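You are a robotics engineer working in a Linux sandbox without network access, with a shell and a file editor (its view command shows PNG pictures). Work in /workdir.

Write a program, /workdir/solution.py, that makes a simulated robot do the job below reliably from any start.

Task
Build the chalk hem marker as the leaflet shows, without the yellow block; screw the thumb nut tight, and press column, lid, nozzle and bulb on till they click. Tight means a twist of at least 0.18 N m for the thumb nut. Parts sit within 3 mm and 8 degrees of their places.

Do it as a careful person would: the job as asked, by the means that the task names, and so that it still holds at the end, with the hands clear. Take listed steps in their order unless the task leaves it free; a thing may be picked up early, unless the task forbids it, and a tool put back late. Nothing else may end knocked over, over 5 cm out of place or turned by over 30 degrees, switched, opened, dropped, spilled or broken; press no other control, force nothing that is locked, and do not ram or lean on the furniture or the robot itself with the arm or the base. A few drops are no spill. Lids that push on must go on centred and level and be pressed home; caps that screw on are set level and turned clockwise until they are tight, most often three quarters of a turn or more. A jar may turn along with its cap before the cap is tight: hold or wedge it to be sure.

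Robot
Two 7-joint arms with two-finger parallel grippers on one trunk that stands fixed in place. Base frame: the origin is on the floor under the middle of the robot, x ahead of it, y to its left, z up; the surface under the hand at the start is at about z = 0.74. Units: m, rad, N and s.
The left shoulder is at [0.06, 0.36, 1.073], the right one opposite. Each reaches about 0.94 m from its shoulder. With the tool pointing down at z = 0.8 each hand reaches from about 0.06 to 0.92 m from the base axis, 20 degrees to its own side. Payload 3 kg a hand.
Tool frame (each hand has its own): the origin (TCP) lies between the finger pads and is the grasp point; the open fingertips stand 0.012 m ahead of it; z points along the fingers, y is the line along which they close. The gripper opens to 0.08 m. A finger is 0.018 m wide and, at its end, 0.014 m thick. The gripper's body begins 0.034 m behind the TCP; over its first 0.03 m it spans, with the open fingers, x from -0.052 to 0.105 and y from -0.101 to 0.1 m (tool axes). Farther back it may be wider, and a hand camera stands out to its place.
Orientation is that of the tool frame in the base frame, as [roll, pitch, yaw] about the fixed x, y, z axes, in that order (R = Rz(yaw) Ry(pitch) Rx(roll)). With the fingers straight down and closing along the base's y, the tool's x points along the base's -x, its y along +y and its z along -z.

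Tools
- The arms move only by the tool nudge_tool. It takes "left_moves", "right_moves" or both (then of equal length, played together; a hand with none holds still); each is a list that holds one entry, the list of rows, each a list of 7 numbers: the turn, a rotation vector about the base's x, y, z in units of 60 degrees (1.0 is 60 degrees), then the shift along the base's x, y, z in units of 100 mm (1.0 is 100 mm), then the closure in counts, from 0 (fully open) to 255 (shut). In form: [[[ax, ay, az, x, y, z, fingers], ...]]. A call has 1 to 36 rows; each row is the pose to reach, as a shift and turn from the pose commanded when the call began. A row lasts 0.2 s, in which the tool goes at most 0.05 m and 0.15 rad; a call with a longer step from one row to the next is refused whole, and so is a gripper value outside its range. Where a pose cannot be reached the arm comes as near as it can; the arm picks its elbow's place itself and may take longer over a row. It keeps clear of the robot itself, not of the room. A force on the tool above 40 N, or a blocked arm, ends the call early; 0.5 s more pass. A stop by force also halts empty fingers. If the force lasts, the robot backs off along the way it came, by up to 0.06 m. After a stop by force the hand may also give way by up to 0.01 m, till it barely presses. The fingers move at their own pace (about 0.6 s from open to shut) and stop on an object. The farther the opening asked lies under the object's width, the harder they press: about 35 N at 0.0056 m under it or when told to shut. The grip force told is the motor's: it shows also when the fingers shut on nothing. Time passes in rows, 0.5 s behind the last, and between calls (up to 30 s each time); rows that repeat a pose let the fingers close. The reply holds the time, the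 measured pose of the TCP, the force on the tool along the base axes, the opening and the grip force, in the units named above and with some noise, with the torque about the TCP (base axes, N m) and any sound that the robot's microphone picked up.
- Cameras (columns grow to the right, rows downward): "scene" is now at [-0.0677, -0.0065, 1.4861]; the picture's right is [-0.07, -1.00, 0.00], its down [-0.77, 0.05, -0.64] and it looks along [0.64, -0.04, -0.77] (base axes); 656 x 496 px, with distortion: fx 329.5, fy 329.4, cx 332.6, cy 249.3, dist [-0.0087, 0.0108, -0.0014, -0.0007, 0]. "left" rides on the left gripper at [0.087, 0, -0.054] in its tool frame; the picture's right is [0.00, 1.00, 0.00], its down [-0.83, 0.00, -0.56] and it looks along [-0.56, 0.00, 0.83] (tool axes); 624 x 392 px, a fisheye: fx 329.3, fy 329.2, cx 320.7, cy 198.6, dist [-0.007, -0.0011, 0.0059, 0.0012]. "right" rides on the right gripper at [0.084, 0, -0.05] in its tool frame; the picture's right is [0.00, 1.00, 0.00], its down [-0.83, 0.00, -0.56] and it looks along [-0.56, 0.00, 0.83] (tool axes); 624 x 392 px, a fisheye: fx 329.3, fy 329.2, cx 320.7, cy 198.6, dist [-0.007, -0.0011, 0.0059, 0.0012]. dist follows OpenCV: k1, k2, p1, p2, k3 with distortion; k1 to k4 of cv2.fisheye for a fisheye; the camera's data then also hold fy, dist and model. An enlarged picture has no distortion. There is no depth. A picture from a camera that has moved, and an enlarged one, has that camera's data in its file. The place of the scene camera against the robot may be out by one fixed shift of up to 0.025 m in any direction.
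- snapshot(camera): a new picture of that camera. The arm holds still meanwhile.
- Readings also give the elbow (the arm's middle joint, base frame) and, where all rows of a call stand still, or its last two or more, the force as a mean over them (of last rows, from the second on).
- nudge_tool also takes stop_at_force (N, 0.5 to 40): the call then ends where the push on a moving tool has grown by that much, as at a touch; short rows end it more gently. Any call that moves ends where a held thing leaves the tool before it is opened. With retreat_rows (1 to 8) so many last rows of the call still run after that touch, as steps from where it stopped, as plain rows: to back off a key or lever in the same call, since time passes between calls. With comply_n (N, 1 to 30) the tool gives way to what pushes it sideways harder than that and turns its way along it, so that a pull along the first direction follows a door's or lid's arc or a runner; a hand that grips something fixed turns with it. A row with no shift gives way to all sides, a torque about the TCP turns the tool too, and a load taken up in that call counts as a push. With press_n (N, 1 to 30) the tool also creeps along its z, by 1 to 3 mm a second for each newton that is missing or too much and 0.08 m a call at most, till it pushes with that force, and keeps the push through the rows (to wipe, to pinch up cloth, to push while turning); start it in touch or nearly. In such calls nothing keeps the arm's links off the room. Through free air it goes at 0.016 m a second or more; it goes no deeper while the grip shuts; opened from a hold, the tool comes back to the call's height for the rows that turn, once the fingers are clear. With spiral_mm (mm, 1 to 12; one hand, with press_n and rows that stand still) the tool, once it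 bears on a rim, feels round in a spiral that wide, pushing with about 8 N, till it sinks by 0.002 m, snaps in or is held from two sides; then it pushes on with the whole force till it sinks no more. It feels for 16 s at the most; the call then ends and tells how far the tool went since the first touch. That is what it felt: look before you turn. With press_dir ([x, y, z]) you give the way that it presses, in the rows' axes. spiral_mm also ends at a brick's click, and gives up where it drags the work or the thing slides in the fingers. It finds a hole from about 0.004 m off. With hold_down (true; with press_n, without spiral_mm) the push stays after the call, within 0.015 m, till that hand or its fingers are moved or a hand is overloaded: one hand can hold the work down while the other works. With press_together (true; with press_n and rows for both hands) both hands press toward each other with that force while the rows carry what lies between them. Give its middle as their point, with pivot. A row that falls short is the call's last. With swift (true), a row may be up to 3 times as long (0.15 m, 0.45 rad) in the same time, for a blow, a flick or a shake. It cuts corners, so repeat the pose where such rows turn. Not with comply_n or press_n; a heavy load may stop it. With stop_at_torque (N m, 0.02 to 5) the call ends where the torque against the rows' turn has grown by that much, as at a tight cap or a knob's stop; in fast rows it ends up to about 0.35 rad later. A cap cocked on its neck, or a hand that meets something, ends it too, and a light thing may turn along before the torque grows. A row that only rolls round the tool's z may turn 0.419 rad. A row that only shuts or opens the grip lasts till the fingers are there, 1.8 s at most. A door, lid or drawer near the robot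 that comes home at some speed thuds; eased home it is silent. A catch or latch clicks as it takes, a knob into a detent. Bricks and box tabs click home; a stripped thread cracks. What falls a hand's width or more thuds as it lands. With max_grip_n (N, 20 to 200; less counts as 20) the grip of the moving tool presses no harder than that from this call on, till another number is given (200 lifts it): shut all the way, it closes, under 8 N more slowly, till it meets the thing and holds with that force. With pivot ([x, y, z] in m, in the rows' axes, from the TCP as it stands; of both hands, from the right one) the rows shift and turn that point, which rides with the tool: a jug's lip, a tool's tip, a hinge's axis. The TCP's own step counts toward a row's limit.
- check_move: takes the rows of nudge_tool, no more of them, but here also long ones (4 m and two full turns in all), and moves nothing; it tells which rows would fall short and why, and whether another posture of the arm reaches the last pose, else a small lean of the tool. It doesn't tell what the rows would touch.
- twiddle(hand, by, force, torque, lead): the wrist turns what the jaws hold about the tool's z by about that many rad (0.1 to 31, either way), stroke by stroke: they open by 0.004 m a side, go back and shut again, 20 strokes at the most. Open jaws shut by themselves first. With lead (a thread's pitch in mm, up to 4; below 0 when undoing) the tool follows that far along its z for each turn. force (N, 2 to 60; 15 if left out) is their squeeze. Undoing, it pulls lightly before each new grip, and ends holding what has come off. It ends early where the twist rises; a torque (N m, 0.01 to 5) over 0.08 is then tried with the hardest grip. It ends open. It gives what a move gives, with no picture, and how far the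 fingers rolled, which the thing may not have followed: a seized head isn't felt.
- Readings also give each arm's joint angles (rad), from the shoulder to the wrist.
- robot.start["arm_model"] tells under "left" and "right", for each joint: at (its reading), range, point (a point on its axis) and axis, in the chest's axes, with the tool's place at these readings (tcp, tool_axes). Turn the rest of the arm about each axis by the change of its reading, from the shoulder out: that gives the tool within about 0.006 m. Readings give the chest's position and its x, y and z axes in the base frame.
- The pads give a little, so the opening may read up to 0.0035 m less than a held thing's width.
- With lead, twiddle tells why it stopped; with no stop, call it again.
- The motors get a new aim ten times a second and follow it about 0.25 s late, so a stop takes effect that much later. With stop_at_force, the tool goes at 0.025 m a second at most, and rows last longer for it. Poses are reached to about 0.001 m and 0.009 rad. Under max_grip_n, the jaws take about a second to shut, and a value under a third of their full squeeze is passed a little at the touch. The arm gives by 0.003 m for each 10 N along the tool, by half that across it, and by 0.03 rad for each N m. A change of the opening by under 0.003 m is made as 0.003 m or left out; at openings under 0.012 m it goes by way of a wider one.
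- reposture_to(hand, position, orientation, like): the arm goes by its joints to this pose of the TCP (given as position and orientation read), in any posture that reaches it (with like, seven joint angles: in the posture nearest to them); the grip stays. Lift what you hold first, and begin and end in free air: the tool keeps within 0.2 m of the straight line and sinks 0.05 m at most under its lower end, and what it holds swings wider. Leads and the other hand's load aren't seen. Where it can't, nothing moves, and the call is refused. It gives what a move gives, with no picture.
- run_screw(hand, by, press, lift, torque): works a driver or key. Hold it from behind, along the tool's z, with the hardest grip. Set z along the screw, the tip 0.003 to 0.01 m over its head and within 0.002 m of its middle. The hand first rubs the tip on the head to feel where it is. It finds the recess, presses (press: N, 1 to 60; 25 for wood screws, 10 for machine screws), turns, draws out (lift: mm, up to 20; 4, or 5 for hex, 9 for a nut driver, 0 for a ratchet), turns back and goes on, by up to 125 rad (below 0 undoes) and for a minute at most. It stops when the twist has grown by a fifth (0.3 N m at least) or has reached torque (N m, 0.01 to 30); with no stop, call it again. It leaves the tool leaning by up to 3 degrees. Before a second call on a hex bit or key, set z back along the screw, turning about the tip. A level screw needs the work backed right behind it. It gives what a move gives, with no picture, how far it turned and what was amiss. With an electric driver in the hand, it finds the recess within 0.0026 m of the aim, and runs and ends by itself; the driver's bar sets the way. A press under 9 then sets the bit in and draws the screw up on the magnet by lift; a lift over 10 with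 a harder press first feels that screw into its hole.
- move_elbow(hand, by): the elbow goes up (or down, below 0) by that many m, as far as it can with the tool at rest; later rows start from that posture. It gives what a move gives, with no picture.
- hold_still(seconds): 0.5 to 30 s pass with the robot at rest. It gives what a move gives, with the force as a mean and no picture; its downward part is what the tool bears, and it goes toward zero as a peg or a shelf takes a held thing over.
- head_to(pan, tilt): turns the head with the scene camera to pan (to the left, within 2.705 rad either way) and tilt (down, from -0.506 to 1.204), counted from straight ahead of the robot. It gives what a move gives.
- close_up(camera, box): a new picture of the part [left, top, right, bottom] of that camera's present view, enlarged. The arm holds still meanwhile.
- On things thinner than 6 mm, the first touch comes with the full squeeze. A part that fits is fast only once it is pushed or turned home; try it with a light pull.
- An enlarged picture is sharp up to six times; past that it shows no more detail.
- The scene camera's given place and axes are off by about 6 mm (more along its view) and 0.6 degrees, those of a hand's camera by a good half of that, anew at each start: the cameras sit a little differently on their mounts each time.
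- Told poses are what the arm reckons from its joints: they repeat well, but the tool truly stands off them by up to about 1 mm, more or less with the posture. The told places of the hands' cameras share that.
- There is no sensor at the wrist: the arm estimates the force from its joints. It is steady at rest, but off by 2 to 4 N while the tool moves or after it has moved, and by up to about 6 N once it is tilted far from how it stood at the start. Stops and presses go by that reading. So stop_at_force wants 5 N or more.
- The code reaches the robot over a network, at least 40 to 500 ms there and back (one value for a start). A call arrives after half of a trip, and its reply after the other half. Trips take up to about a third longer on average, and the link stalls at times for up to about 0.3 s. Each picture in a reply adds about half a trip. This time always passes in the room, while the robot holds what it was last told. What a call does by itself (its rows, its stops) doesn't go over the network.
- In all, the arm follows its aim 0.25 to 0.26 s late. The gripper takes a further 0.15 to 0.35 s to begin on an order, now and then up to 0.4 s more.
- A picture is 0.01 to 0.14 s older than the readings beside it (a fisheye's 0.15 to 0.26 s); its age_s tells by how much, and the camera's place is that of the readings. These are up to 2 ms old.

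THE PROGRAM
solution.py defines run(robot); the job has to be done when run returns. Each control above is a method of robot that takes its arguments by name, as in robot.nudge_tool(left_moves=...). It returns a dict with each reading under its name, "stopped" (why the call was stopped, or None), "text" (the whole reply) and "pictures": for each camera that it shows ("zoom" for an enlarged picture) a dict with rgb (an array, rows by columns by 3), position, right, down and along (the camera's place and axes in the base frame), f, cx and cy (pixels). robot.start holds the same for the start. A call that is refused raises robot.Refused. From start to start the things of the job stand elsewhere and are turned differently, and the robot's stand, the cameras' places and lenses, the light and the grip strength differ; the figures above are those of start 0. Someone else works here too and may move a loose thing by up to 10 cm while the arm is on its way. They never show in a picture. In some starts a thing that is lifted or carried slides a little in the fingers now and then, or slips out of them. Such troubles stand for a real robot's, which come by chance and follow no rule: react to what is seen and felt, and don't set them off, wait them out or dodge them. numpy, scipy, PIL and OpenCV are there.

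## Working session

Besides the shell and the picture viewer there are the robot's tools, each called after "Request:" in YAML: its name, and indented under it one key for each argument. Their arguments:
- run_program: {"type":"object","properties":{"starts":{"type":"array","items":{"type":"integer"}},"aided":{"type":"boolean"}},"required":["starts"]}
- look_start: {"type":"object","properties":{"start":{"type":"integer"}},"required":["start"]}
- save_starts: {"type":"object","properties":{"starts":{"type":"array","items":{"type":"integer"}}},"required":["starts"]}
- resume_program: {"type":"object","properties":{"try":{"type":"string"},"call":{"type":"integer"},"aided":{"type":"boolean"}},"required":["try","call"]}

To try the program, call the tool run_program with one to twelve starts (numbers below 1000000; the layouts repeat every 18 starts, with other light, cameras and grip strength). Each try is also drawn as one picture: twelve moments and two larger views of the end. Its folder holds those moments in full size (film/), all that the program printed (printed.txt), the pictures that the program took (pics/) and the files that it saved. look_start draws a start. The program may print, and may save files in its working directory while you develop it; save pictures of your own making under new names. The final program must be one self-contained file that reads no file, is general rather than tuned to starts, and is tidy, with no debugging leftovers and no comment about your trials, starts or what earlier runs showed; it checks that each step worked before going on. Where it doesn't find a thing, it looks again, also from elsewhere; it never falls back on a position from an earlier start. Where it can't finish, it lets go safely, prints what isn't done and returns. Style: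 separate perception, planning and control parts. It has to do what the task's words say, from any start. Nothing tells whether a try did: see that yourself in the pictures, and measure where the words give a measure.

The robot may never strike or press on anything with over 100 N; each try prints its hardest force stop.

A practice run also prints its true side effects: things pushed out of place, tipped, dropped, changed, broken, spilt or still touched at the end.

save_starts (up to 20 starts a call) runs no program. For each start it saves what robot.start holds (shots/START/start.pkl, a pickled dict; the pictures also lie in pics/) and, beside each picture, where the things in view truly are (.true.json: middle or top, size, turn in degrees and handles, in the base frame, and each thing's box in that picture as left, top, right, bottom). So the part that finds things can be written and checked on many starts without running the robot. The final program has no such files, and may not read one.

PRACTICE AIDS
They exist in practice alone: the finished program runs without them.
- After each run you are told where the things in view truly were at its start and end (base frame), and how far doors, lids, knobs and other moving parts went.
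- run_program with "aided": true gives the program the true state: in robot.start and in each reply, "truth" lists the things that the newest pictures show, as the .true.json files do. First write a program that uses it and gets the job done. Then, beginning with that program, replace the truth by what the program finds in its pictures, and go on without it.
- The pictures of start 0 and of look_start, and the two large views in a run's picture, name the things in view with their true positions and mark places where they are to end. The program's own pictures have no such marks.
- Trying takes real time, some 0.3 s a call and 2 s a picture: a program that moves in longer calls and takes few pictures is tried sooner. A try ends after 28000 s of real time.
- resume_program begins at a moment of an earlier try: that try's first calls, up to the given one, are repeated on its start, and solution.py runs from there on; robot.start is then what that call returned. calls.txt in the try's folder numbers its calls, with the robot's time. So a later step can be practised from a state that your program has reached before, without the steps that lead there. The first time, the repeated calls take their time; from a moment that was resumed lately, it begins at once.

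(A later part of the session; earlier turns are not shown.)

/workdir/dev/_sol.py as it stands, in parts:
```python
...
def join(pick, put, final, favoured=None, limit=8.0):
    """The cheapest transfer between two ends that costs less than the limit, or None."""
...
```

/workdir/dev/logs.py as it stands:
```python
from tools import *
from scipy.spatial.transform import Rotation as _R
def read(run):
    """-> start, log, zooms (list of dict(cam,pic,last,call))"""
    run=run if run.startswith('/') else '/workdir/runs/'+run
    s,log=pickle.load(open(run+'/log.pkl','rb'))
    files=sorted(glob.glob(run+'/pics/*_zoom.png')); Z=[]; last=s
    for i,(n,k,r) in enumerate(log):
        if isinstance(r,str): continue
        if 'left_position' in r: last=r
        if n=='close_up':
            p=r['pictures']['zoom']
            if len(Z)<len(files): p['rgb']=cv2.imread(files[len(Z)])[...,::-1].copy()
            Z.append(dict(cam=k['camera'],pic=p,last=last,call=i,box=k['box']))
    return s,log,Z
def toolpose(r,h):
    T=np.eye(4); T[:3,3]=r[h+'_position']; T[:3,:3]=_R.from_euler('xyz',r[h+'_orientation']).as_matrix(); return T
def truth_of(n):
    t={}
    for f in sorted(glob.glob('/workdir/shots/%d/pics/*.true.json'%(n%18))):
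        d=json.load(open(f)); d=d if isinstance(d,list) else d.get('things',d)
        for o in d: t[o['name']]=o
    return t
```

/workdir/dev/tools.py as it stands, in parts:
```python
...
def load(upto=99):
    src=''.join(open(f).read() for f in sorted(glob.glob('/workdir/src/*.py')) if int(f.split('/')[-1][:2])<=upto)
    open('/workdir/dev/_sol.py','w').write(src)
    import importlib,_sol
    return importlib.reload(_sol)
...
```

Request:
run_program:
  starts: [54,55,56,57,58,60,61,62,63,66]
  aided: true

```text
start 54: the program ran to its end; ended at 723 s after 368 calls; force stops 0; side effects: none; picture: runs/023_start54/film.png
truly, at the start (base frame, m): hem marker base middle [0.588, -0.028, 0.763], turned -90.0 degrees; blue gauge block middle [0.426, 0.265, 0.763], turned -176.0 degrees; red gauge block middle [0.635, 0.377, 0.754], turned -15.0 degrees; marker carriage middle [0.436, -0.015, 0.764], turned -43.0 degrees; top sleeve middle [0.685, 0.12, 0.76], turned -51.0 degrees; chalk jar middle [0.408, -0.128, 0.77], turned -161.0 degrees; chalk sieve middle [0.588, -0.304, 0.755], turned -50.0 degrees; feed pipe middle [0.403, -0.282, 0.759], turned 5.0 degrees; scale column middle [0.638, 0.122, 0.811], turned -90.0 degrees; thumb nut middle [0.523, 0.216, 0.754], turned 164.0 degrees; jar lid middle [0.422, -0.385, 0.756], turned 82.0 degrees; fan nozzle middle [0.672, -0.38, 0.76], turned 112.0 degrees; puffer bulb middle [0.693, -0.125, 0.766], turned 142.0 degrees; yellow gauge block middle [0.638, 0.212, 0.759], turned -80.0 degrees; hem marker work board middle [0.548, -0.028, 0.75], turned -90.0 degrees; hem marker leaflet middle [0.853, 0.059, 0.873], turned -85.0 degrees
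truly, at the end (base frame, m): hem marker base middle [0.583, -0.028, 0.763], turned -94.0 degrees; blue gauge block middle [0.591, -0.077, 0.795], turned 175.0 degrees; red gauge block middle [0.591, -0.077, 0.816], turned 175.0 degrees; marker carriage middle [0.584, -0.031, 0.838], turned -95.0 degrees; top sleeve middle [0.591, -0.078, 0.864], turned -5.0 degrees; chalk jar middle [0.599, -0.034, 0.849], turned -61.0 degrees; chalk sieve middle [0.599, -0.034, 0.86], turned -146.0 degrees; feed pipe middle [0.579, -0.032, 0.879], turned 85.0 degrees; scale column middle [0.591, -0.077, 0.826], turned -4.0 degrees; thumb nut middle [0.591, -0.077, 0.88], turned -62.0 degrees; jar lid middle [0.599, -0.034, 0.87], turned -23.0 degrees; fan nozzle middle [0.546, -0.029, 0.853], turned -95.0 degrees; puffer bulb middle [0.602, 0.014, 0.856], turned 49.0 degrees; yellow gauge block middle [0.638, 0.212, 0.759], turned -80.0 degrees
The hem marker is built.
real 2140 s, cpu 77 s

start 55: the program ran to its end; ended at 842 s after 355 calls; force stops 0; side effects: none; picture: runs/023_start55/film.png
truly, at the start (base frame, m): hem marker base middle [0.682, 0.056, 0.763], turned -91.0 degrees; blue gauge block middle [0.468, 0.281, 0.758], turned 67.0 degrees; red gauge block middle [0.655, 0.438, 0.756], turned 74.0 degrees; marker carriage middle [0.519, 0.048, 0.764], turned 165.0 degrees; top sleeve middle [0.531, 0.24, 0.76], turned 8.0 degrees; chalk jar middle [0.568, -0.109, 0.77], turned -18.0 degrees; chalk sieve middle [0.719, -0.154, 0.755], turned -79.0 degrees; feed pipe middle [0.73, -0.27, 0.759], turned 29.0 degrees; scale column middle [0.735, 0.204, 0.811], turned -91.0 degrees; thumb nut middle [0.513, 0.419, 0.754], turned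 20.0 degrees; jar lid middle [0.568, -0.231, 0.756], turned 179.0 degrees; fan nozzle middle [0.524, -0.28, 0.76], turned -173.0 degrees; puffer bulb middle [0.781, -0.1, 0.766], turned -110.0 degrees; yellow gauge block middle [0.737, 0.294, 0.759], turned -81.0 degrees; hem marker work board middle [0.642, 0.056, 0.75], turned -91.0 degrees
truly, at the end (base frame, m): hem marker base middle [0.681, 0.054, 0.763], turned -92.0 degrees; blue gauge block middle [0.691, 0.006, 0.795], turned -2.0 degrees; red gauge block middle [0.691, 0.006, 0.816], turned -92.0 degrees; marker carriage middle [0.683, 0.052, 0.838], turned -93.0 degrees; top sleeve middle [0.691, 0.006, 0.864], turned -93.0 degrees; chalk jar middle [0.698, 0.05, 0.849], turned 86.0 degrees; chalk sieve middle [0.698, 0.05, 0.86], turned -7.0 degrees; feed pipe middle [0.678, 0.051, 0.879], turned -94.0 degrees; scale column middle [0.691, 0.006, 0.826], turned 178.0 degrees; thumb nut middle [0.691, 0.006, 0.88], turned 133.0 degrees; jar lid middle [0.698, 0.05, 0.87], turned 73.0 degrees; fan nozzle middle [0.644, 0.052, 0.853], turned -92.0 degrees; puffer bulb middle [0.7, 0.098, 0.856], turned 148.0 degrees; yellow gauge block middle [0.737, 0.295, 0.759], turned -81.0 degrees
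The hem marker is built.
real 2373 s, cpu 72 s

start 56: the program ran to its end; ended at 759 s after 369 calls; force stops 0; side effects: none; picture: runs/023_start56/film.png
truly, at the start (base frame, m): hem marker base middle [0.636, -0.08, 0.763], turned -89.0 degrees; blue gauge block middle [0.678, 0.329, 0.76], turned 32.0 degrees; red gauge block middle [0.467, 0.248, 0.756], turned -9.0 degrees; marker carriage middle [0.527, -0.256, 0.764], turned 87.0 degrees; top sleeve middle [0.456, 0.035, 0.76], turned 172.0 degrees; chalk jar middle [0.443, -0.179, 0.77], turned -24.0 degrees; chalk sieve middle [0.611, -0.406, 0.755], turned 23.0 degrees; feed pipe middle [0.5, -0.382, 0.759], turned 3.0 degrees; scale column middle [0.684, 0.07, 0.811], turned -89.0 degrees; thumb nut middle [0.589, 0.267, 0.754], turned 96.0 degrees; jar lid middle [0.595, -0.462, 0.756], turned 11.0 degrees; fan nozzle middle [0.732, -0.328, 0.76], turned 106.0 degrees; puffer bulb middle [0.489, -0.055, 0.766], turned -154.0 degrees; yellow gauge block middle [0.683, 0.16, 0.759], turned -79.0 degrees; hem marker work board middle [0.596, -0.081, 0.75], turned -89.0 degrees
truly, at the end (base frame, m): hem marker base middle [0.635, -0.081, 0.763], turned -90.0 degrees; blue gauge block middle [0.647, -0.129, 0.795], turned -90.0 degrees; red gauge block middle [0.647, -0.128, 0.816], turned 90.0 degrees; marker carriage middle [0.637, -0.083, 0.838], turned -91.0 degrees; top sleeve middle [0.647, -0.129, 0.864], turned 178.0 degrees; chalk jar middle [0.652, -0.085, 0.849], turned 33.0 degrees; chalk sieve middle [0.652, -0.085, 0.86], turned -51.0 degrees; feed pipe middle [0.633, -0.084, 0.879], turned 88.0 degrees; scale column middle [0.647, -0.129, 0.826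], turned -90.0 degrees; thumb nut middle [0.647, -0.129, 0.88], turned -25.0 degrees; jar lid middle [0.652, -0.085, 0.87], turned 138.0 degrees; fan nozzle middle [0.599, -0.084, 0.853], turned -90.0 degrees; puffer bulb middle [0.652, -0.037, 0.856], turned 145.0 degrees; yellow gauge block middle [0.683, 0.16, 0.759], turned -79.0 degrees
The hem marker is built.
real 2223 s, cpu 92 s

start 57: the program ran to its end; ended at 871 s after 413 calls; force stops 0; side effects: none; picture: runs/023_start57/film.png
truly, at the start (base frame, m): hem marker base middle [0.533, 0.01, 0.763], turned -90.0 degrees; blue gauge block middle [0.416, 0.26, 0.763], turned -3.0 degrees; red gauge block middle [0.637, 0.242, 0.756], turned -152.0 degrees; marker carriage middle [0.374, 0.009, 0.764], turned -14.0 degrees; top sleeve middle [0.334, 0.127, 0.76], turned -58.0 degrees; chalk jar middle [0.565, -0.176, 0.77], turned 137.0 degrees; chalk sieve middle [0.653, -0.229, 0.755], turned 88.0 degrees; feed pipe middle [0.47, -0.35, 0.759], turned 88.0 degrees; scale column middle [0.583, 0.16, 0.811], turned -90.0 degrees; thumb nut middle [0.327, 0.241, 0.752], turned -46.0 degrees; jar lid middle [0.678, -0.283, 0.747], turned -127.0 degrees; fan nozzle middle [0.366, -0.322, 0.76], turned 90.0 degrees; puffer bulb middle [0.634, -0.176, 0.766], turned -76.0 degrees; yellow gauge block middle [0.582, 0.25, 0.759], turned -80.0 degrees; hem marker work board middle [0.493, 0.01, 0.75], turned -90.0 degrees; hem marker leaflet middle [0.828, 0.026, 0.873], turned -78.0 degrees
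truly, at the end (base frame, m): hem marker base middle [0.534, 0.01, 0.763], turned -89.0 degrees; blue gauge block middle [0.547, -0.037, 0.795], turned 0.0 degrees; red gauge block middle [0.547, -0.037, 0.816], turned 90.0 degrees; marker carriage middle [0.536, 0.008, 0.838], turned -90.0 degrees; top sleeve middle [0.547, -0.038, 0.864], turned 0.0 degrees; chalk jar middle [0.551, 0.006, 0.849], turned -117.0 degrees; chalk sieve middle [0.551, 0.006, 0.86], turned 97.0 degrees; feed pipe middle [0.531, 0.007, 0.879], turned 88.0 degrees; scale column middle [0.547, -0.038, 0.826], turned -179.0 degrees; thumb nut middle [0.547, -0.038, 0.88], turned 113.0 degrees; jar lid middle [0.551, 0.006, 0.87], turned -61.0 degrees; fan nozzle middle [0.498, 0.007, 0.853], turned -91.0 degrees; puffer bulb middle [0.551, 0.054, 0.856], turned 134.0 degrees; yellow gauge block middle [0.582, 0.251, 0.759], turned -80.0 degrees
Looking again: the fingers did not close on the pipe.
The hem marker is built.
real 2436 s, cpu 109 s

start 58: the program ran to its end; ended at 971 s after 514 calls; force stops 0; side effects: none; picture: runs/023_start58/film.png
truly, at the start (base frame, m): hem marker base middle [0.583, -0.05, 0.763], turned -91.0 degrees; blue gauge block middle [0.674, 0.311, 0.763], turned 129.0 degrees; red gauge block middle [0.565, 0.168, 0.756], turned 99.0 degrees; marker carriage middle [0.419, -0.07, 0.764], turned 157.0 degrees; top sleeve middle [0.394, 0.065, 0.76], turned -103.0 degrees; chalk jar middle [0.53, -0.166, 0.77], turned -122.0 degrees; chalk sieve middle [0.589, -0.368, 0.755], turned 57.0 degrees; feed pipe middle [0.508, -0.348, 0.759], turned -8.0 degrees; scale column middle [0.637, 0.099, 0.811], turned -91.0 degrees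; thumb nut middle [0.713, 0.194, 0.753], turned 40.0 degrees; jar lid middle [0.433, -0.424, 0.756], turned -71.0 degrees; fan nozzle middle [0.503, -0.426, 0.76], turned -158.0 degrees; puffer bulb middle [0.698, 0.12, 0.766], turned -91.0 degrees; yellow gauge block middle [0.638, 0.189, 0.759], turned -81.0 degrees; hem marker work board middle [0.543, -0.05, 0.75], turned -91.0 degrees
truly, at the end (base frame, m): hem marker base middle [0.6, -0.038, 0.763], turned -55.0 degrees; blue gauge block middle [0.637, -0.07, 0.795], turned 36.0 degrees; red gauge block middle [0.637, -0.07, 0.816], turned 36.0 degrees; marker carriage middle [0.602, -0.039, 0.838], turned -55.0 degrees; top sleeve middle [0.637, -0.071, 0.864], turned -145.0 degrees; chalk jar middle [0.615, -0.032, 0.849], turned -179.0 degrees; chalk sieve middle [0.615, -0.032, 0.86], turned 77.0 degrees; feed pipe middle [0.599, -0.044, 0.879], turned 125.0 degrees; scale column middle [0.637, -0.07, 0.826], turned -55.0 degrees; thumb nut middle [0.637, -0.07, 0.88], turned -39.0 degrees; jar lid middle [0.615, -0.032, 0.87], turned -112.0 degrees; fan nozzle middle [0.571, -0.063, 0.852], turned -55.0 degrees; puffer bulb middle [0.587, 0.007, 0.856], turned 106.0 degrees; yellow gauge block middle [0.639, 0.189, 0.759], turned -81.0 degrees
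Looking again: the nut is not between the fingers.
Looking again: the nut is nowhere to be seen.
Looking again: the nut is nowhere to be seen.
Looking again: the nut is not where it was.
Looking again: the part slipped out of the right hand.
The hem marker is built.
real 2667 s, cpu 130 s

start 60: the program ran to its end; ended at 929 s after 426 calls; force stops 0; side effects: none; picture: runs/023_start60/film.png
truly, at the start (base frame, m): hem marker base middle [0.676, -0.076, 0.763], turned -23.0 degrees; blue gauge block middle [0.533, 0.297, 0.763], turned 23.0 degrees; red gauge block middle [0.545, 0.346, 0.756], turned -140.0 degrees; marker carriage middle [0.493, 0.044, 0.764], turned -89.0 degrees; top sleeve middle [0.555, 0.16, 0.76], turned -102.0 degrees; chalk jar middle [0.467, -0.193, 0.765], turned -116.0 degrees; chalk sieve middle [0.824, -0.246, 0.746], turned -27.0 degrees; feed pipe middle [0.514, -0.336, 0.759], turned 125.0 degrees; scale column middle [0.735, 0.11, 0.811], turned -90.0 degrees; thumb nut middle [0.76, 0.337, 0.754], turned 107.0 degrees; jar lid middle [0.62, -0.307, 0.756], turned 39.0 degrees; fan nozzle middle [0.587, -0.447, 0.758], turned -78.0 degrees; puffer bulb middle [0.859, -0.225, 0.757], turned 180.0 degrees; yellow gauge block middle [0.735, 0.2, 0.759], turned -80.0 degrees; hem marker work board middle [0.645, -0.04, 0.75], turned -90.0 degrees
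truly, at the end (base frame, m): hem marker base middle [0.677, -0.072, 0.763], turned -26.0 degrees; blue gauge block middle [0.725, -0.082, 0.795], turned 65.0 degrees; red gauge block middle [0.725, -0.083, 0.816], turned 154.0 degrees; marker carriage middle [0.679, -0.072, 0.838], turned -26.0 degrees; top sleeve middle [0.726, -0.083, 0.864], turned 64.0 degrees; chalk jar middle [0.688, -0.06, 0.849], turned 23.0 degrees; chalk sieve middle [0.687, -0.061, 0.86], turned 109.0 degrees; feed pipe middle [0.679, -0.078, 0.879], turned -26.0 degrees; scale column middle [0.725, -0.082, 0.826], turned -116.0 degrees; thumb nut middle [0.725, -0.082, 0.88], turned -60.0 degrees; jar lid middle [0.688, -0.06, 0.87], turned -123.0 degrees; fan nozzle middle [0.664, -0.108, 0.853], turned -25.0 degrees; puffer bulb middle [0.644, -0.039, 0.856], turned -112.0 degrees; yellow gauge block middle [0.735, 0.2, 0.759], turned -80.0 degrees
Looking again: the part slipped out of the left hand.
Looking again: the fingers did not close on the bulb.
The hem marker is built.
real 2442 s, cpu 91 s

start 61: the program ran to its end; ended at 729 s after 374 calls; force stops 0; side effects: none; picture: runs/023_start61/film.png
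truly, at the start (base frame, m): hem marker base middle [0.563, 0.028, 0.763], turned 33.0 degrees; blue gauge block middle [0.733, 0.172, 0.763], turned -42.0 degrees; red gauge block middle [0.671, 0.244, 0.756], turned -44.0 degrees; marker carriage middle [0.5, -0.19, 0.764], turned 1.0 degrees; top sleeve middle [0.751, 0.007, 0.76], turned 163.0 degrees; chalk jar middle [0.614, -0.21, 0.77], turned 100.0 degrees; chalk sieve middle [0.745, -0.355, 0.755], turned 114.0 degrees; feed pipe middle [0.462, -0.262, 0.755], turned 98.0 degrees; scale column middle [0.687, 0.106, 0.811], turned -87.0 degrees; thumb nut middle [0.592, 0.222, 0.754], turned 83.0 degrees; jar lid middle [0.501, -0.382, 0.756], turned -25.0 degrees; fan nozzle middle [0.626, -0.353, 0.76], turned 73.0 degrees; puffer bulb middle [0.746, 0.11, 0.766], turned -38.0 degrees; yellow gauge block middle [0.682, 0.196, 0.759], turned -77.0 degrees; hem marker work board middle [0.605, -0.049, 0.75], turned -87.0 degrees
truly, at the end (base frame, m): hem marker base middle [0.563, 0.028, 0.763], turned 33.0 degrees; blue gauge block middle [0.597, 0.064, 0.795], turned -58.0 degrees; red gauge block middle [0.598, 0.064, 0.816], turned 32.0 degrees; marker carriage middle [0.564, 0.031, 0.838], turned 32.0 degrees; top sleeve middle [0.598, 0.064, 0.864], turned -148.0 degrees; chalk jar middle [0.557, 0.044, 0.849], turned 139.0 degrees; chalk sieve middle [0.557, 0.044, 0.86], turned 172.0 degrees; feed pipe middle [0.568, 0.027, 0.879], turned 33.0 degrees; scale column middle [0.597, 0.064, 0.826], turned -57.0 degrees; thumb nut middle [0.597, 0.064, 0.88], turned -54.0 degrees; jar lid middle [0.557, 0.044, 0.87], turned -119.0 degrees; fan nozzle middle [0.586, -0.002, 0.852], turned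 26.0 degrees; puffer bulb middle [0.518, 0.018, 0.856], turned -165.0 degrees; yellow gauge block middle [0.682, 0.196, 0.759], turned -77.0 degrees
Looking again: the part slipped out of the right hand.
The hem marker is built.
real 2104 s, cpu 79 s

start 62: the program ran to its end; ended at 915 s after 404 calls; force stops 0; side effects: none; picture: runs/023_start62/film.png
truly, at the start (base frame, m): hem marker base middle [0.621, 0.062, 0.763], turned 103.0 degrees; blue gauge block middle [0.501, 0.322, 0.763], turned -2.0 degrees; red gauge block middle [0.737, 0.478, 0.756], turned 61.0 degrees; marker carriage middle [0.499, 0.116, 0.764], turned -90.0 degrees; top sleeve middle [0.438, 0.276, 0.76], turned 136.0 degrees; chalk jar middle [0.773, 0.1, 0.765], turned -174.0 degrees; chalk sieve middle [0.562, -0.217, 0.755], turned 131.0 degrees; feed pipe middle [0.621, -0.183, 0.759], turned -169.0 degrees; scale column middle [0.685, 0.26, 0.811], turned -90.0 degrees; thumb nut middle [0.482, 0.407, 0.754], turned 45.0 degrees; jar lid middle [0.557, -0.277, 0.756], turned 113.0 degrees; fan nozzle middle [0.503, -0.23, 0.76], turned -21.0 degrees; puffer bulb middle [0.771, -0.01, 0.759], turned 69.0 degrees; hem marker work board middle [0.595, 0.11, 0.75], turned -90.0 degrees; yellow gauge block middle [0.685, 0.35, 0.759], turned -80.0 degrees
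truly, at the end (base frame, m): hem marker base middle [0.624, 0.065, 0.763], turned 100.0 degrees; blue gauge block middle [0.604, 0.11, 0.795], turned -170.0 degrees; red gauge block middle [0.604, 0.109, 0.816], turned -171.0 degrees; marker carriage middle [0.622, 0.066, 0.838], turned 100.0 degrees; top sleeve middle [0.604, 0.11, 0.864], turned -81.0 degrees; chalk jar middle [0.608, 0.066, 0.849], turned 151.0 degrees; chalk sieve middle [0.609, 0.066, 0.86], turned 89.0 degrees; feed pipe middle [0.628, 0.07, 0.879], turned -79.0 degrees; scale column middle [0.604, 0.11, 0.826], turned -80.0 degrees; thumb nut middle [0.604, 0.11, 0.88], turned 103.0 degrees; jar lid middle [0.608, 0.066, 0.87], turned -151.0 degrees; fan nozzle middle [0.661, 0.075, 0.853], turned 99.0 degrees; puffer bulb middle [0.616, 0.019, 0.856], turned -122.0 degrees; yellow gauge block middle [0.685, 0.35, 0.759], turned -80.0 degrees; hem marker leaflet middle [0.934, 0.188, 0.873], turned -96.0 degrees
Looking again: the part slipped out of the left hand.
The hem marker is built.
real 2584 s, cpu 91 s

start 63: the program ran to its end; ended at 823 s after 390 calls; force stops 0; side effects: none; picture: runs/023_start63/film.png
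truly, at the start (base frame, m): hem marker base middle [0.585, -0.04, 0.763], turned -90.0 degrees; blue gauge block middle [0.529, 0.263, 0.763], turned -15.0 degrees; red gauge block middle [0.715, 0.197, 0.753], turned 158.0 degrees; marker carriage middle [0.692, -0.036, 0.764], turned -88.0 degrees; top sleeve middle [0.388, 0.094, 0.76], turned -159.0 degrees; chalk jar middle [0.669, -0.166, 0.77], turned -35.0 degrees; chalk sieve middle [0.56, -0.432, 0.755], turned 98.0 degrees; feed pipe middle [0.629, -0.376, 0.759], turned 28.0 degrees; scale column middle [0.635, 0.11, 0.811], turned -90.0 degrees; thumb nut middle [0.412, 0.215, 0.754], turned -82.0 degrees; jar lid middle [0.45, -0.365, 0.756], turned 28.0 degrees; fan nozzle middle [0.563, -0.313, 0.76], turned -2.0 degrees; puffer bulb middle [0.446, -0.029, 0.766], turned -5.0 degrees; yellow gauge block middle [0.635, 0.2, 0.759], turned -80.0 degrees; hem marker work board middle [0.545, -0.04, 0.75], turned -90.0 degrees; hem marker leaflet middle [0.862, 0.015, 0.873], turned -87.0 degrees
truly, at the end (base frame, m): hem marker base middle [0.595, -0.039, 0.763], turned -100.0 degrees; blue gauge block middle [0.598, -0.088, 0.795], turned -100.0 degrees; red gauge block middle [0.599, -0.088, 0.816], turned 79.0 degrees; marker carriage middle [0.597, -0.041, 0.838], turned -101.0 degrees; top sleeve middle [0.598, -0.088, 0.864], turned 165.0 degrees; chalk jar middle [0.612, -0.045, 0.849], turned -48.0 degrees; chalk sieve middle [0.611, -0.045, 0.86], turned -121.0 degrees; feed pipe middle [0.592, -0.041, 0.879], turned 80.0 degrees; scale column middle [0.598, -0.088, 0.826], turned 170.0 degrees; thumb nut middle [0.598, -0.088, 0.88], turned -146.0 degrees; jar lid middle [0.612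, -0.045, 0.87], turned -42.0 degrees; fan nozzle middle [0.558, -0.036, 0.853], turned -101.0 degrees; puffer bulb middle [0.62, 0.001, 0.856], turned 68.0 degrees; yellow gauge block middle [0.635, 0.2, 0.759], turned -80.0 degrees
Looking again: the blue block is not where it was.
The hem marker is built.
real 2365 s, cpu 100 s

start 66: the program ran to its end; ended at 691 s after 361 calls; force stops 0; side effects: none; picture: runs/023_start66/film.png
truly, at the start (base frame, m): hem marker base middle [0.537, -0.036, 0.763], turned -88.0 degrees; blue gauge block middle [0.357, 0.218, 0.763], turned 162.0 degrees; red gauge block middle [0.43, 0.209, 0.756], turned -98.0 degrees; marker carriage middle [0.406, 0.11, 0.764], turned 177.0 degrees; top sleeve middle [0.568, 0.161, 0.76], turned -64.0 degrees; chalk jar middle [0.356, -0.09, 0.77], turned -13.0 degrees; chalk sieve middle [0.477, -0.243, 0.755], turned 72.0 degrees; feed pipe middle [0.355, -0.283, 0.759], turned -174.0 degrees; scale column middle [0.582, 0.116, 0.811], turned -88.0 degrees; thumb nut middle [0.549, 0.289, 0.754], turned 107.0 degrees; jar lid middle [0.383, -0.371, 0.756], turned 1.0 degrees; fan nozzle middle [0.597, -0.368, 0.76], turned -176.0 degrees; puffer bulb middle [0.625, -0.12, 0.766], turned 129.0 degrees; yellow gauge block middle [0.579, 0.206, 0.759], turned -78.0 degrees; hem marker leaflet middle [0.812, 0.065, 0.873], turned -94.0 degrees; hem marker work board middle [0.497, -0.037, 0.75], turned -88.0 degrees
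truly, at the end (base frame, m): hem marker base middle [0.534, -0.036, 0.763], turned -91.0 degrees; blue gauge block middle [0.546, -0.084, 0.795], turned -90.0 degrees; red gauge block middle [0.546, -0.084, 0.816], turned -1.0 degrees; marker carriage middle [0.536, -0.038, 0.838], turned -91.0 degrees; top sleeve middle [0.545, -0.084, 0.864], turned 179.0 degrees; chalk jar middle [0.55, -0.04, 0.849], turned -118.0 degrees; chalk sieve middle [0.55, -0.04, 0.86], turned -19.0 degrees; feed pipe middle [0.53, -0.039, 0.879], turned 88.0 degrees; scale column middle [0.545, -0.084, 0.826], turned 179.0 degrees; thumb nut middle [0.545, -0.084, 0.88], turned -25.0 degrees; jar lid middle [0.55, -0.04, 0.87], turned 62.0 degrees; fan nozzle middle [0.497, -0.039, 0.853], turned -91.0 degrees; puffer bulb middle [0.551, 0.008, 0.856], turned 80.0 degrees; yellow gauge block middle [0.579, 0.206, 0.759], turned -78.0 degrees
The hem marker is built.
real 2096 s, cpu 71 s
```

```bash
cd /workdir && for s in 58 54 63; do echo "## $s"; awk '/===== nut/,/===== jar/' runs/023_start$s/notes.txt | cut -c1-230; done; python3 dev/t45.py 2>&1 | tail -12; cat dev/t45.py
```

```text
## 58
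[119] ===== nut t=242
[124] study nut [(0.88, 32), (0.89, 32)] d0.9 -0.6 0.4 r0.9 -0.1 1.1
[124] plan nut left True 1.1 slant 20 12 tcp [-0.6  0.  15.9]
[126] inspect nut (0.88, array([-0.2,  0.2, -0.3]), 31.7)
[130] grasp nut False 0.0285 33.2 d0.6 -0.1 -0.9 r-0.2 -0.4 -0.1
[134] held nut 0.78 d0.0 -0.1 0.0 r-0.0 0.4 0.2 gap 0.0285
[135] guide column 0.8 265 d0.4 -2.5 0.0 r0.0 0.0 0.2
[138] down True d0.4 -0.0 14.3 r-0.3 -0.0 -0.2 [-0.6, 0.5, -0.4] None
[139] feel d-0.8 1.8 7.3 r-0.4 -0.1 -0.3 {'stopped': 'stopped in row 3 (left hand): it sank and bears again, or is held from two sides; the commanded pose is now the measured one', 'the left tool went since the first touch': [-0.0
[143] guide sleeve 0.98 108 d0.3 0.1 0.0 r-0.0 0.0 0.1
[155] TROUBLE the nut is not between the fingers
[163] refresh 0.12 {'yellow block': (0.97, 2), 'bulb': (0.95, 3), 'nozzle': (0.92, 0), 'pipe': (0.89, 0), 'jar': (0.88, 0), 'lid': (0.88, 0), 'sieve': (0.85, 0)} missing ['nut']
[165] marker 0.26 227 d14.3 21.5 0.1 r0.0 0.0 21.4
[166] on guide 0.0 d0.1 -0.2 0.2 r0.0 0.1 0.0
[168] search None
[170] search None
[172] search (0.51, array([ 0.587, -0.033,  0.832]))
[178] study nut [] []
[181] search None
[183] search None
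[185] search None
[187] search None
[191] search None
[193] search None
[195] search None
[197] search None
[199] search None
[201] search None
[201] TROUBLE the nut is nowhere to be seen
[209] refresh 0.2 {'yellow block': (0.97, 2), 'bulb': (0.94, 2), 'nozzle': (0.93, 0), 'jar': (0.89, 0), 'pipe': (0.89, 0), 'lid': (0.88, 0), 'sieve': (0.85, 0)} missing ['nut']
[211] marker 0.26 228 d15.2 21.7 -0.1 r-0.0 -0.0 20.9
[212] on guide 0.0 d-0.0 -0.3 -0.1 r0.0 -0.0 0.0
[214] search None
[216] search None
[218] search (0.45, array([ 0.592, -0.053,  0.842]))
[222] study nut [] []
[225] search None
[227] search None
[229] search None
[231] search None
[234] search None
[236] search None
[238] search None
[240] search None
[242] search None
[244] search None
[244] TROUBLE the nut is nowhere to be seen
[252] refresh 0.19 {'yellow block': (0.97, 2), 'bulb': (0.95, 2), 'nozzle': (0.93, 0), 'jar': (0.89, 0), 'pipe': (0.88, 0), 'lid': (0.88, 0), 'sieve': (0.85, 0)} missing ['nut']
[254] marker 0.26 227 d15.2 21.3 -0.0 r0.0 0.0 23.0
[255] on guide 0.0 d0.3 -0.7 0.1 r-0.3 -0.1 0.0
[257] search None
[259] search None
[261] search (0.41, array([ 0.592, -0.052,  0.842]))
[265] study nut [(0.57, 96), (0.0, 98)] d-0.3 1.2 0.0 r0.5 2.2 -0.7
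[265] plan nut right True 2.7 slant 28 68 tcp [-8.3  0.  12.4]
[267] inspect nut None
[267] TROUBLE the nut is not where it was
[275] refresh 0.66 {'yellow block': (0.97, 2), 'bulb': (0.94, 1), 'nozzle': (0.92, 0), 'pipe': (0.9, 0), 'jar': (0.89, 0), 'lid': (0.88, 0), 'sieve': (0.85, 0)} missing ['nut']
[277] marker 0.69 214 d-0.3 -0.1 -0.1 r0.0 -0.1 0.3
[278] on guide 0.81 d0.7 -0.1 5.3 r0.2 0.0 -0.0
[280] guide sleeve 0.7 159 d0.5 -0.0 0.0 r0.0 -0.0 -0.1
[340] tighten 0.0291 33.1 [-0.07, 0.12, 0.28, 0.1, -0.07, 0.27, 0.34, 0.12] None
[341] twist 0.4
[350] tighten 0.029 32.9 [-0.26, -0.11, 0.14, 0.47, 0.27, 0.26, 0.12, -0.01] None
[351] twist 0.47
[354] marker 0.67 174 d-0.0 0.1 -0.0 r-0.0 -0.0 -0.8
[355] seated nut 0.6 0.73 353 d-0.7 -0.2 -0.7 r-0.0 0.4 -0.0
[355] ===== jar t=661
## 54
[119] ===== nut t=249
[119] plan nut left True 0.7 slant 0 0 tcp [ 0.  0. 14.]
[121] inspect nut (0.9, array([-0.4, -0.4,  0.2]), 0.3)
[124] grasp nut False 0.0288 25.9 d0.0 -0.1 -0.3 r0.2 0.3 0.0
[129] held nut 0.81 d0.2 -0.1 0.3 r0.8 0.2 -2.1 gap 0.0288
[130] guide column 0.9 206 d-0.4 1.2 0.0 r0.0 -0.0 0.1
[133] down True d0.5 -0.5 5.6 r-0.1 0.1 0.3 [0.4, 0.2, 1.2] None
[137] guide sleeve 0.8 123 d-0.7 -0.2 0.0 r-0.0 -0.0 -0.2
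[203] tighten 0.0288 26.6 [0.04, 0.11, 0.31, 0.22, 0.22, 0.53, 0.48, 0.32] None
[204] twist 0.42
[213] tighten 0.0294 26.3 [0.08, 0.24, 0.3, 0.19, 0.51, 0.51, 0.38, 0.19] None
[214] twist 0.39
[217] marker 0.72 197 d-3.0 -1.1 0.1 r0.1 -0.0 -4.6
[218] seated nut 0.84 0.82 368 d0.5 0.9 0.0 r-0.8 0.0 0.0
[218] ===== jar t=409
## 63
[131] ===== nut t=279
[131] plan nut left True 1.0 slant 0 0 tcp [ 0.  0. 14.]
[134] inspect nut (0.89, array([ 1.3, -0.8,  0.2]), 0.3)
[137] grasp nut False 0.0293 39.8 d0.1 0.1 -0.6 r-0.0 -0.1 0.1
[141] held nut 0.97 d-0.8 0.0 -1.0 r-0.2 -0.0 0.2 gap 0.0293
[142] guide column 0.86 204 d0.4 -0.6 0.0 r0.0 0.0 0.1
[146] down True d-0.1 0.1 13.8 r-0.2 -0.0 0.2 [-1.7, 1.8, 1.5] None
[147] feel d-0.5 0.4 7.2 r-0.0 0.0 0.2 {'stopped': 'stopped in row 3 (left hand): it sank and bears again, or is held from two sides; the commanded pose is now the measured one', 'the left tool went since the first touch': [-0.000
[151] guide sleeve 0.84 129 d0.1 -0.3 0.0 r0.0 0.0 0.2
[218] tighten 0.0286 39.9 [-0.09, -0.02, 0.25, 0.14, 0.19, 0.17, 0.25, 0.5] None
[219] twist 0.49
[228] tighten 0.0293 40.1 [-0.03, 0.18, 0.16, -0.12, 0.25, 0.2, 0.42, 0.43] None
[229] twist 0.46
[232] marker 0.79 187 d10.1 2.4 0.3 r0.1 0.1 -11.2
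[233] seated nut 0.55 0.69 376 d-0.2 -0.2 0.2 r-0.0 -0.1 0.0
[233] ===== jar t=459
38.1(0.886) 38.2(0.886) 38.1(0.886) 38.1(0.886) 38.1(0.886) 38.2(0.886) 38.2(0.886) 38.1(0.886) 38.2(0.886) 38.2(0.886) 38.2(0.886) 38.2(0.886) 38.2(0.886) 38.1(0.886) 38.1(0.886) 38.2(0.886) 38.3(0.886) 38.1(0.886) 38.1(0.886) 38.2(0.886) 38.2(0.886) 38.1(0.886) 38.2(0.886) 38.1(0.886) 38.3(0.880) 38.2(0.886) 38.1(0.886) 38.3(0.886) 38.2(0.886) 38.0(0.888) 38.1(0.886) 38.2(0.886) 37.9(0.886) 38.1(0.886) 38.3(0.886) 38.1(0.886) 38.1(0.886) 38.3(0.886)
import pickle,glob,sys,re,numpy as np
out=[]
for r in sorted(glob.glob('runs/02[0-2]_*')+glob.glob('runs/019_*')):
    try: st,log=pickle.load(open(r+'/log.pkl','rb'))
    except: continue
    tot=0; last=None; z0=None
    for n,k,q in log:
        if not isinstance(q,dict) or not q.get('truth'): continue
        t={x['name']:x for x in q['truth']}
        if 'thumb nut' not in t or 'scale column' not in t: continue
        a,c=t['thumb nut'],t['scale column']
        on=np.hypot(a['centre'][0]-c['centre'][0],a['centre'][1]-c['centre'][1])<0.004 and 0.87<a['centre'][2]<0.889
        if not on: last=None; continue
        y=a['yaw']-c['yaw']
        if last is None: z0=a['centre'][2]
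        else:
            d=(last-y+60)%360-60; tot+=d
        last=y
    if tot: out.append('%.1f(%.3f)'%(np.radians(tot),z0))
print(' '.join(out))
```

```bash
cd /workdir && cat /tmp/cov.txt | grep -c . ; grep "NONE" /tmp/cov.txt; awk '{print $NF}' /tmp/cov.txt | sort -n | tail -5; awk '/===== nozzle/,0' runs/023_start61/notes.txt | cut -c1-200
```

```text
120
2 L15 pipe deck [ 0.53 -0.09  0.79] up0.5 NONE 6s
18 L16 nozzle leaflet [ 0.88 -0.09  0.76] up-1.0 NONE 2s
24 L6 nozzle leaflet [ 0.87 -0.04  0.75] up-0.5 NONE 5s
30 L1 pipe leaflet [0.83 0.13 0.75] up-1.0 NONE 2s
36 L6 pipe leaflet [0.88 0.01 0.75] up-1.0 NONE 2s
45 L16 jar leaflet [ 0.91 -0.16  0.76] up0.0 NONE 4s
66 L16 blue block leaflet [ 0.92 -0.18  0.75] up0.0 NONE 4s
105 L5 jar leaflet [ 0.91 -0.02  0.76] up0.0 NONE 5s
113 L5 bulb deck [0.76 0.06 0.78] up0.3 NONE 19s
95s
97s
98s
120s
435s
[273] ===== nozzle t=506
[278] study nozzle [(0.94, 90), (0.93, 90)] d0.6 -0.1 0.3 r-0.2 -0.2 -0.1
[278] plan nozzle right False 3.0 slant 23 68 tcp [11.1  0.  42.5]
[281] inspect nozzle (0.86, array([-0.1,  0. , -0.5]), 90.1)
[284] grasp nozzle False 0.0175 32.5 d0.5 0.2 -0.4 r-0.1 0.1 0.0
[286] TROUBLE the part slipped out of the right hand
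[295] refresh 0.72 {'yellow block': (0.95, 3), 'bulb': (0.89, 2), 'nozzle': (0.83, False), 'pipe': (0.72, 6)} missing []
[295] plan nozzle right True 0.2 slant 0 0 tcp [ 0.  0. 47.]
[297] inspect nozzle (0.85, array([ 0. ,  0.1, -0.6]), 0.1)
[300] grasp nozzle False 0.0179 32.7 d-0.0 -0.4 -0.3 r-0.0 0.1 -0.0
[305] held nozzle 0.82 d0.3 0.0 0.2 r-0.1 0.9 -0.0 gap 0.0179
[306] guide carriage 0.66 305 d1.0 -1.0 0.0 r0.0 0.0 -0.0
[310] down True d1.0 0.4 9.3 r0.2 -0.1 -0.3 [3.0, -1.3, 0.0] None
[311] feel d2.6 1.2 3.7 r-1.2 1.4 -0.5 {'stopped': 'stopped in row 3 (right hand): it sank and bears again, or is held from two sides; the commanded pose is now the measured one', 'the right tool went
[312] press 22 d-0.2 -0.2 -4.2 r0.0 0.0 0.0 [1.1, -0.1, 3.2] snap
[315] seated nozzle 0.81 0.84 345 d-0.2 0.5 -0.8 r-1.1 1.9 -0.3
[315] ===== pipe t=597
[320] study pipe [(0.9, 23), (0.75, 25)] d0.9 -0.4 -1.4 r2.0 0.6 -0.2
[320] plan pipe right True 1.9 slant 24 0 tcp [ 0.  0. 25.]
[323] inspect pipe (0.84, array([ 0.4, -0.3,  1.4]), 23.3)
[326] grasp pipe False 0.053 33.3 d0.4 0.1 -0.1 r0.1 -0.0 -0.1
[331] held pipe 0.96 d-0.1 -0.2 -0.1 r0.5 0.4 -0.0 gap 0.053
[332] guide lid 0.89 354 d-0.9 0.5 0.0 r-0.0 0.0 -0.0
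[332] guide nozzle 0.73 311 d0.1 -0.0 0.0 r-0.0 -0.0 -0.2
[335] down True d0.9 0.5 5.4 r-0.1 -0.0 0.1 [1.3, 0.5, 0.4] None
[336] feel d0.1 0.5 -2.5 r-0.1 -0.0 0.2 {'the right tool went since the first touch': [-0.0004, 0.0001, 0.0]}
[339] seated pipe 1.0 0.94 256 d-0.9 0.3 -1.5 r0.4 0.9 -0.4
[339] ===== bulb t=658
[344] study bulb [(0.97, 78), (0.87, 78)] d0.8 -0.5 -0.3 r2.4 1.3 -0.8
[344] plan bulb left True 2.3 slant 3 80 tcp [ 5.9  0.  38. ]
[346] inspect bulb (0.92, array([-0.6,  0.3, -0.3]), 77.9)
[349] grasp bulb False 0.0277 33.4 d0.3 0.9 -0.1 r-0.2 -0.1 0.1
[354] guide carriage 0.56 86 d1.7 -2.2 0.0 r0.0 0.0 -0.4
[358] held bulb 0.96 d-0.1 -0.0 -0.2 r0.7 0.6 0.0 gap 0.0365
[360] down True d0.1 0.1 9.0 r-0.1 -0.1 0.2 [-0.3, -2.1, -0.4] None
[361] feel d-0.8 1.8 0.6 r-0.6 -0.9 0.4 {'stopped': 'stopped in row 3 (left hand): it sank and bears again, or is held from two sides; the commanded pose is now the measured one', 'the left tool went 
[362] press 22 d0.1 0.2 -1.6 r0.5 0.0 0.1 [0.1, -1.9, -0.2] snap
[365] seated bulb 1.0 0.99 246 d-0.3 -0.3 -0.8 r-0.6 1.0 0.0
[367] marker 0.67 158 d0.4 0.8 -0.2 r-0.0 0.1 0.2
[368] seated nut 0.9 0.85 350 d0.2 -0.2 -0.9 r0.4 0.6 0.0
[369] seated jar 0.79 0.71 34 d-0.2 0.3 0.2 r0.3 0.1 -0.0
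[370] seated lid 0.85 0.8 222 d-0.8 0.2 -0.4 r0.0 0.3 0.0
[371] seated nozzle 0.82 0.71 245 d-0.7 -0.3 0.2 r-0.2 0.4 -5.5
[372] seated pipe 0.96 0.93 215 d0.2 -0.2 -0.6 r0.2 -0.1 -0.4
[373] seated bulb 1.0 0.98 173 d-0.2 -0.2 -0.3 r0.1 0.0 -0.0
```

```bash
cd /workdir && cat dev/lg.py; python3 dev/lg.py 023_start58 143 156 | cut -c1-330
```

```text
from logs import *
s,log=pickle.load(open(glob.glob('/workdir/runs/%s/log.pkl'%sys.argv[1])[0],'rb'))
a,b=(int(x) for x in sys.argv[2:4]) if len(sys.argv)>2 else (0,9999)
for i,(n,k,r) in enumerate(log,1):
    if not a<=i<=b or n=='close_up': continue
    if isinstance(r,str): print(i,n,'REFUSED',r); continue
    h=k.get('hand') or ('left' if 'left_moves' in k else 'right')
    ex={x:v for x,v in r.items() if not x.startswith(('left_','right_','chest','head','pictures','text','clock','truth','stopped in','right joints','left joints')) and v is not None}
    print(i,n[:5],h[0],len(k.get(h+'_moves',[[]])[0]),{x:v for x,v in k.items() if 'moves' not in x and x!='hand'} or '','t%.1f'%r['clock'],r[h+'_position'],'F',r[h+'_wrist_force'],'M',r[h+'_ft_torque'],'gap',r[h+'_finger_gap'],r[h+'_finger_force'],np.round(r[h+'_joint angles'],1) if len(sys.argv)>4 else '',ex or '')
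144 nudge l 1  t291.4 [0.5954, -0.1009, 0.9082] F [-1.2, -0.3, 0.3] M [0.09, -0.09, 0.18] gap 0.0595 0.0  
145 nudge l 7 {'stop_at_force': 8} t293.4 [0.5966, -0.1009, 0.8881] F [-0.6, 1.1, -0.8] M [-0.17, 0.0, -0.11] gap 0.0595 0.1  
146 nudge l 5  t295.0 [0.5964, -0.1009, 0.8886] F [-2.6, 0.3, -0.7] M [0.19, -0.38, -0.08] gap 0.0595 0.0  
147 nudge l 2 {'max_grip_n': 20} t297.1 [0.5959, -0.0986, 0.8878] F [-1.5, 5.0, -0.5] M [-0.06, -0.08, -0.02] gap 0.0288 19.9  
148 nudge l 6  t298.9 [0.5935, -0.1015, 0.8876] F [-5.4, 0.3, 0.1] M [0.3, -0.02, -0.04] gap 0.0291 20.5  
149 nudge l 5  t301.2 [0.5952, -0.1002, 0.888] F [-1.5, 0.0, -0.2] M [0.22, -0.09, -0.09] gap 0.0 25.6  {'stopped': 'stopped in row 5 (left hand): the held thing left the tool; the commanded pose is now the measured one'}
150 nudge l 2 {'max_grip_n': 200} t302.7 [0.5957, -0.0999, 0.8883] F [-0.3, -0.2, -0.8] M [0.31, -0.09, -0.02] gap 0.0598 0.1  
151 nudge l 7  t304.7 [0.5943, -0.1027, 0.8887] F [-0.5, -6.2, -1.1] M [0.37, 0.11, -0.28] gap 0.0595 0.1  
152 nudge l 4  t306.1 [0.5961, -0.0995, 0.8881] F [-0.2, -0.7, -0.9] M [0.23, -0.03, -0.06] gap 0.0598 0.1  
153 nudge l 2 {'max_grip_n': 20} t309.0 [0.596, -0.0995, 0.8877] F [-0.5, -0.9, -1.0] M [0.3, -0.06, -0.06] gap 0.0 9.3  
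154 nudge l 2 {'max_grip_n': 200} t310.6 [0.596, -0.0995, 0.8877] F [-0.7, -0.7, -1.0] M [0.27, -0.07, -0.06] gap 0.0595 0.1  
155 nudge l 7  t312.6 [0.5952, -0.0997, 0.9278] F [-1.4, 0.2, -0.7] M [-0.12, -0.1, -0.3] gap 0.0595 0.0  
156 nudge l 19  t317.0 [0.6397, 0.4605, 1.0301] F [0.0, 0.7, -0.4] M [-0.02, -0.01, -0.04] gap 0.0595 0.0  
```

```bash
cd /workdir && cat > dev/t50.py <<'EOF'
"""truth of named things over calls: t50.py run a b names..."""
import pickle,sys,numpy as np
st,log=pickle.load(open('/workdir/runs/'+sys.argv[1]+'/log.pkl','rb'))
last=None
for i in range(int(sys.argv[2]),min(int(sys.argv[3]),len(log))+1):
    n,k,q=log[i-1]
    if not isinstance(q,dict) or not q.get('truth'): continue
    s=' | '.join('%s %s %s'%(x['name'].split()[-1],np.round(x['centre'],4).tolist(),x['yaw']) for x in q['truth'] if any(a in x['name'] for a in sys.argv[4:]))
    if s!=last: print(i,n,s)
    last=s
EOF
python3 dev/t50.py 023_start61 305 375 nozzle carriage pipe; python3 dev/t50.py 023_start58 135 165 base nut
```

```text
305 close_up carriage [0.564, 0.031, 0.838] 32.0 | pipe [0.462, -0.265, 0.754] 100.0 | nozzle [0.566, -0.026, 0.878] 32.0
307 nudge_tool carriage [0.564, 0.031, 0.838] 32.0 | pipe [0.462, -0.265, 0.754] 100.0 | nozzle [0.586, -0.002, 0.878] 32.0
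308 nudge_tool carriage [0.564, 0.031, 0.838] 32.0 | pipe [0.462, -0.265, 0.754] 100.0 | nozzle [0.585, -0.002, 0.865] 32.0
309 nudge_tool carriage [0.564, 0.031, 0.838] 32.0 | pipe [0.462, -0.265, 0.754] 100.0 | nozzle [0.587, -0.001, 0.865] 32.0
310 nudge_tool carriage [0.564, 0.031, 0.838] 32.0 | pipe [0.462, -0.265, 0.754] 100.0 | nozzle [0.587, -0.001, 0.862] 32.0
311 nudge_tool carriage [0.564, 0.031, 0.838] 32.0 | pipe [0.462, -0.265, 0.754] 100.0 | nozzle [0.588, -0.001, 0.857] 32.0
312 nudge_tool carriage [0.564, 0.031, 0.838] 32.0 | pipe [0.462, -0.265, 0.754] 100.0 | nozzle [0.588, -0.001, 0.853] 32.0
313 nudge_tool carriage [0.564, 0.031, 0.838] 32.0 | pipe [0.462, -0.265, 0.754] 100.0 | nozzle [0.587, -0.001, 0.853] 32.0
327 nudge_tool carriage [0.564, 0.031, 0.838] 32.0 | pipe [0.462, -0.265, 0.766] 100.0 | nozzle [0.587, -0.001, 0.853] 32.0
329 nudge_tool carriage [0.564, 0.031, 0.838] 32.0 | pipe [0.569, 0.026, 0.923] 34.0 | nozzle [0.587, -0.001, 0.853] 32.0
330 nudge_tool carriage [0.564, 0.031, 0.838] 32.0 | pipe [0.569, 0.026, 0.905] 34.0 | nozzle [0.587, -0.001, 0.853] 32.0
333 nudge_tool carriage [0.564, 0.031, 0.838] 32.0 | pipe [0.568, 0.026, 0.905] 34.0 | nozzle [0.587, -0.001, 0.853] 32.0
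334 nudge_tool carriage [0.564, 0.031, 0.838] 32.0 | pipe [0.568, 0.026, 0.892] 34.0 | nozzle [0.587, -0.001, 0.853] 32.0
335 nudge_tool carriage [0.564, 0.031, 0.838] 32.0 | pipe [0.568, 0.026, 0.887] 34.0 | nozzle [0.587, -0.001, 0.853] 32.0
336 nudge_tool carriage [0.564, 0.031, 0.838] 32.0 | pipe [0.568, 0.026, 0.879] 34.0 | nozzle [0.586, -0.002, 0.852] 26.0
337 nudge_tool carriage [0.564, 0.031, 0.838] 32.0 | pipe [0.568, 0.027, 0.879] 33.0 | nozzle [0.586, -0.002, 0.852] 26.0
360 nudge_tool carriage [0.564, 0.031, 0.838] 32.0 | pipe [0.568, 0.027, 0.879] 33.0 | nozzle [0.585, -0.002, 0.852] 26.0
363 nudge_tool carriage [0.564, 0.031, 0.838] 32.0 | pipe [0.568, 0.027, 0.879] 33.0 | nozzle [0.586, -0.002, 0.852] 26.0
135 close_up base [0.583, -0.051, 0.763] -91.0 | nut [0.596, -0.098, 0.908] -46.0
136 nudge_tool base [0.583, -0.051, 0.763] -91.0 | nut [0.596, -0.101, 0.908] -46.0
137 nudge_tool base [0.583, -0.051, 0.763] -91.0 | nut [0.596, -0.101, 0.895] -46.0
138 nudge_tool base [0.583, -0.051, 0.763] -91.0 | nut [0.596, -0.101, 0.894] -46.0
139 nudge_tool base [0.583, -0.051, 0.763] -91.0 | nut [0.595, -0.099, 0.886] -46.0
147 nudge_tool base [0.583, -0.051, 0.763] -91.0 | nut [0.595, -0.099, 0.886] -49.0
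148 nudge_tool base [0.583, -0.051, 0.763] -91.0 | nut [0.594, -0.099, 0.886] -177.0
149 nudge_tool base [0.59, -0.069, 0.763] -71.0 | nut [0.617, -0.111, 0.886] 147.0
150 nudge_tool base [0.59, -0.069, 0.763] -71.0 | nut [0.617, -0.111, 0.886] 133.0
151 nudge_tool base [0.599, -0.035, 0.763] -52.0 | nut [0.638, -0.066, 0.886] 72.0
152 nudge_tool base [0.599, -0.035, 0.763] -52.0 | nut [0.638, -0.066, 0.885] -40.0
```

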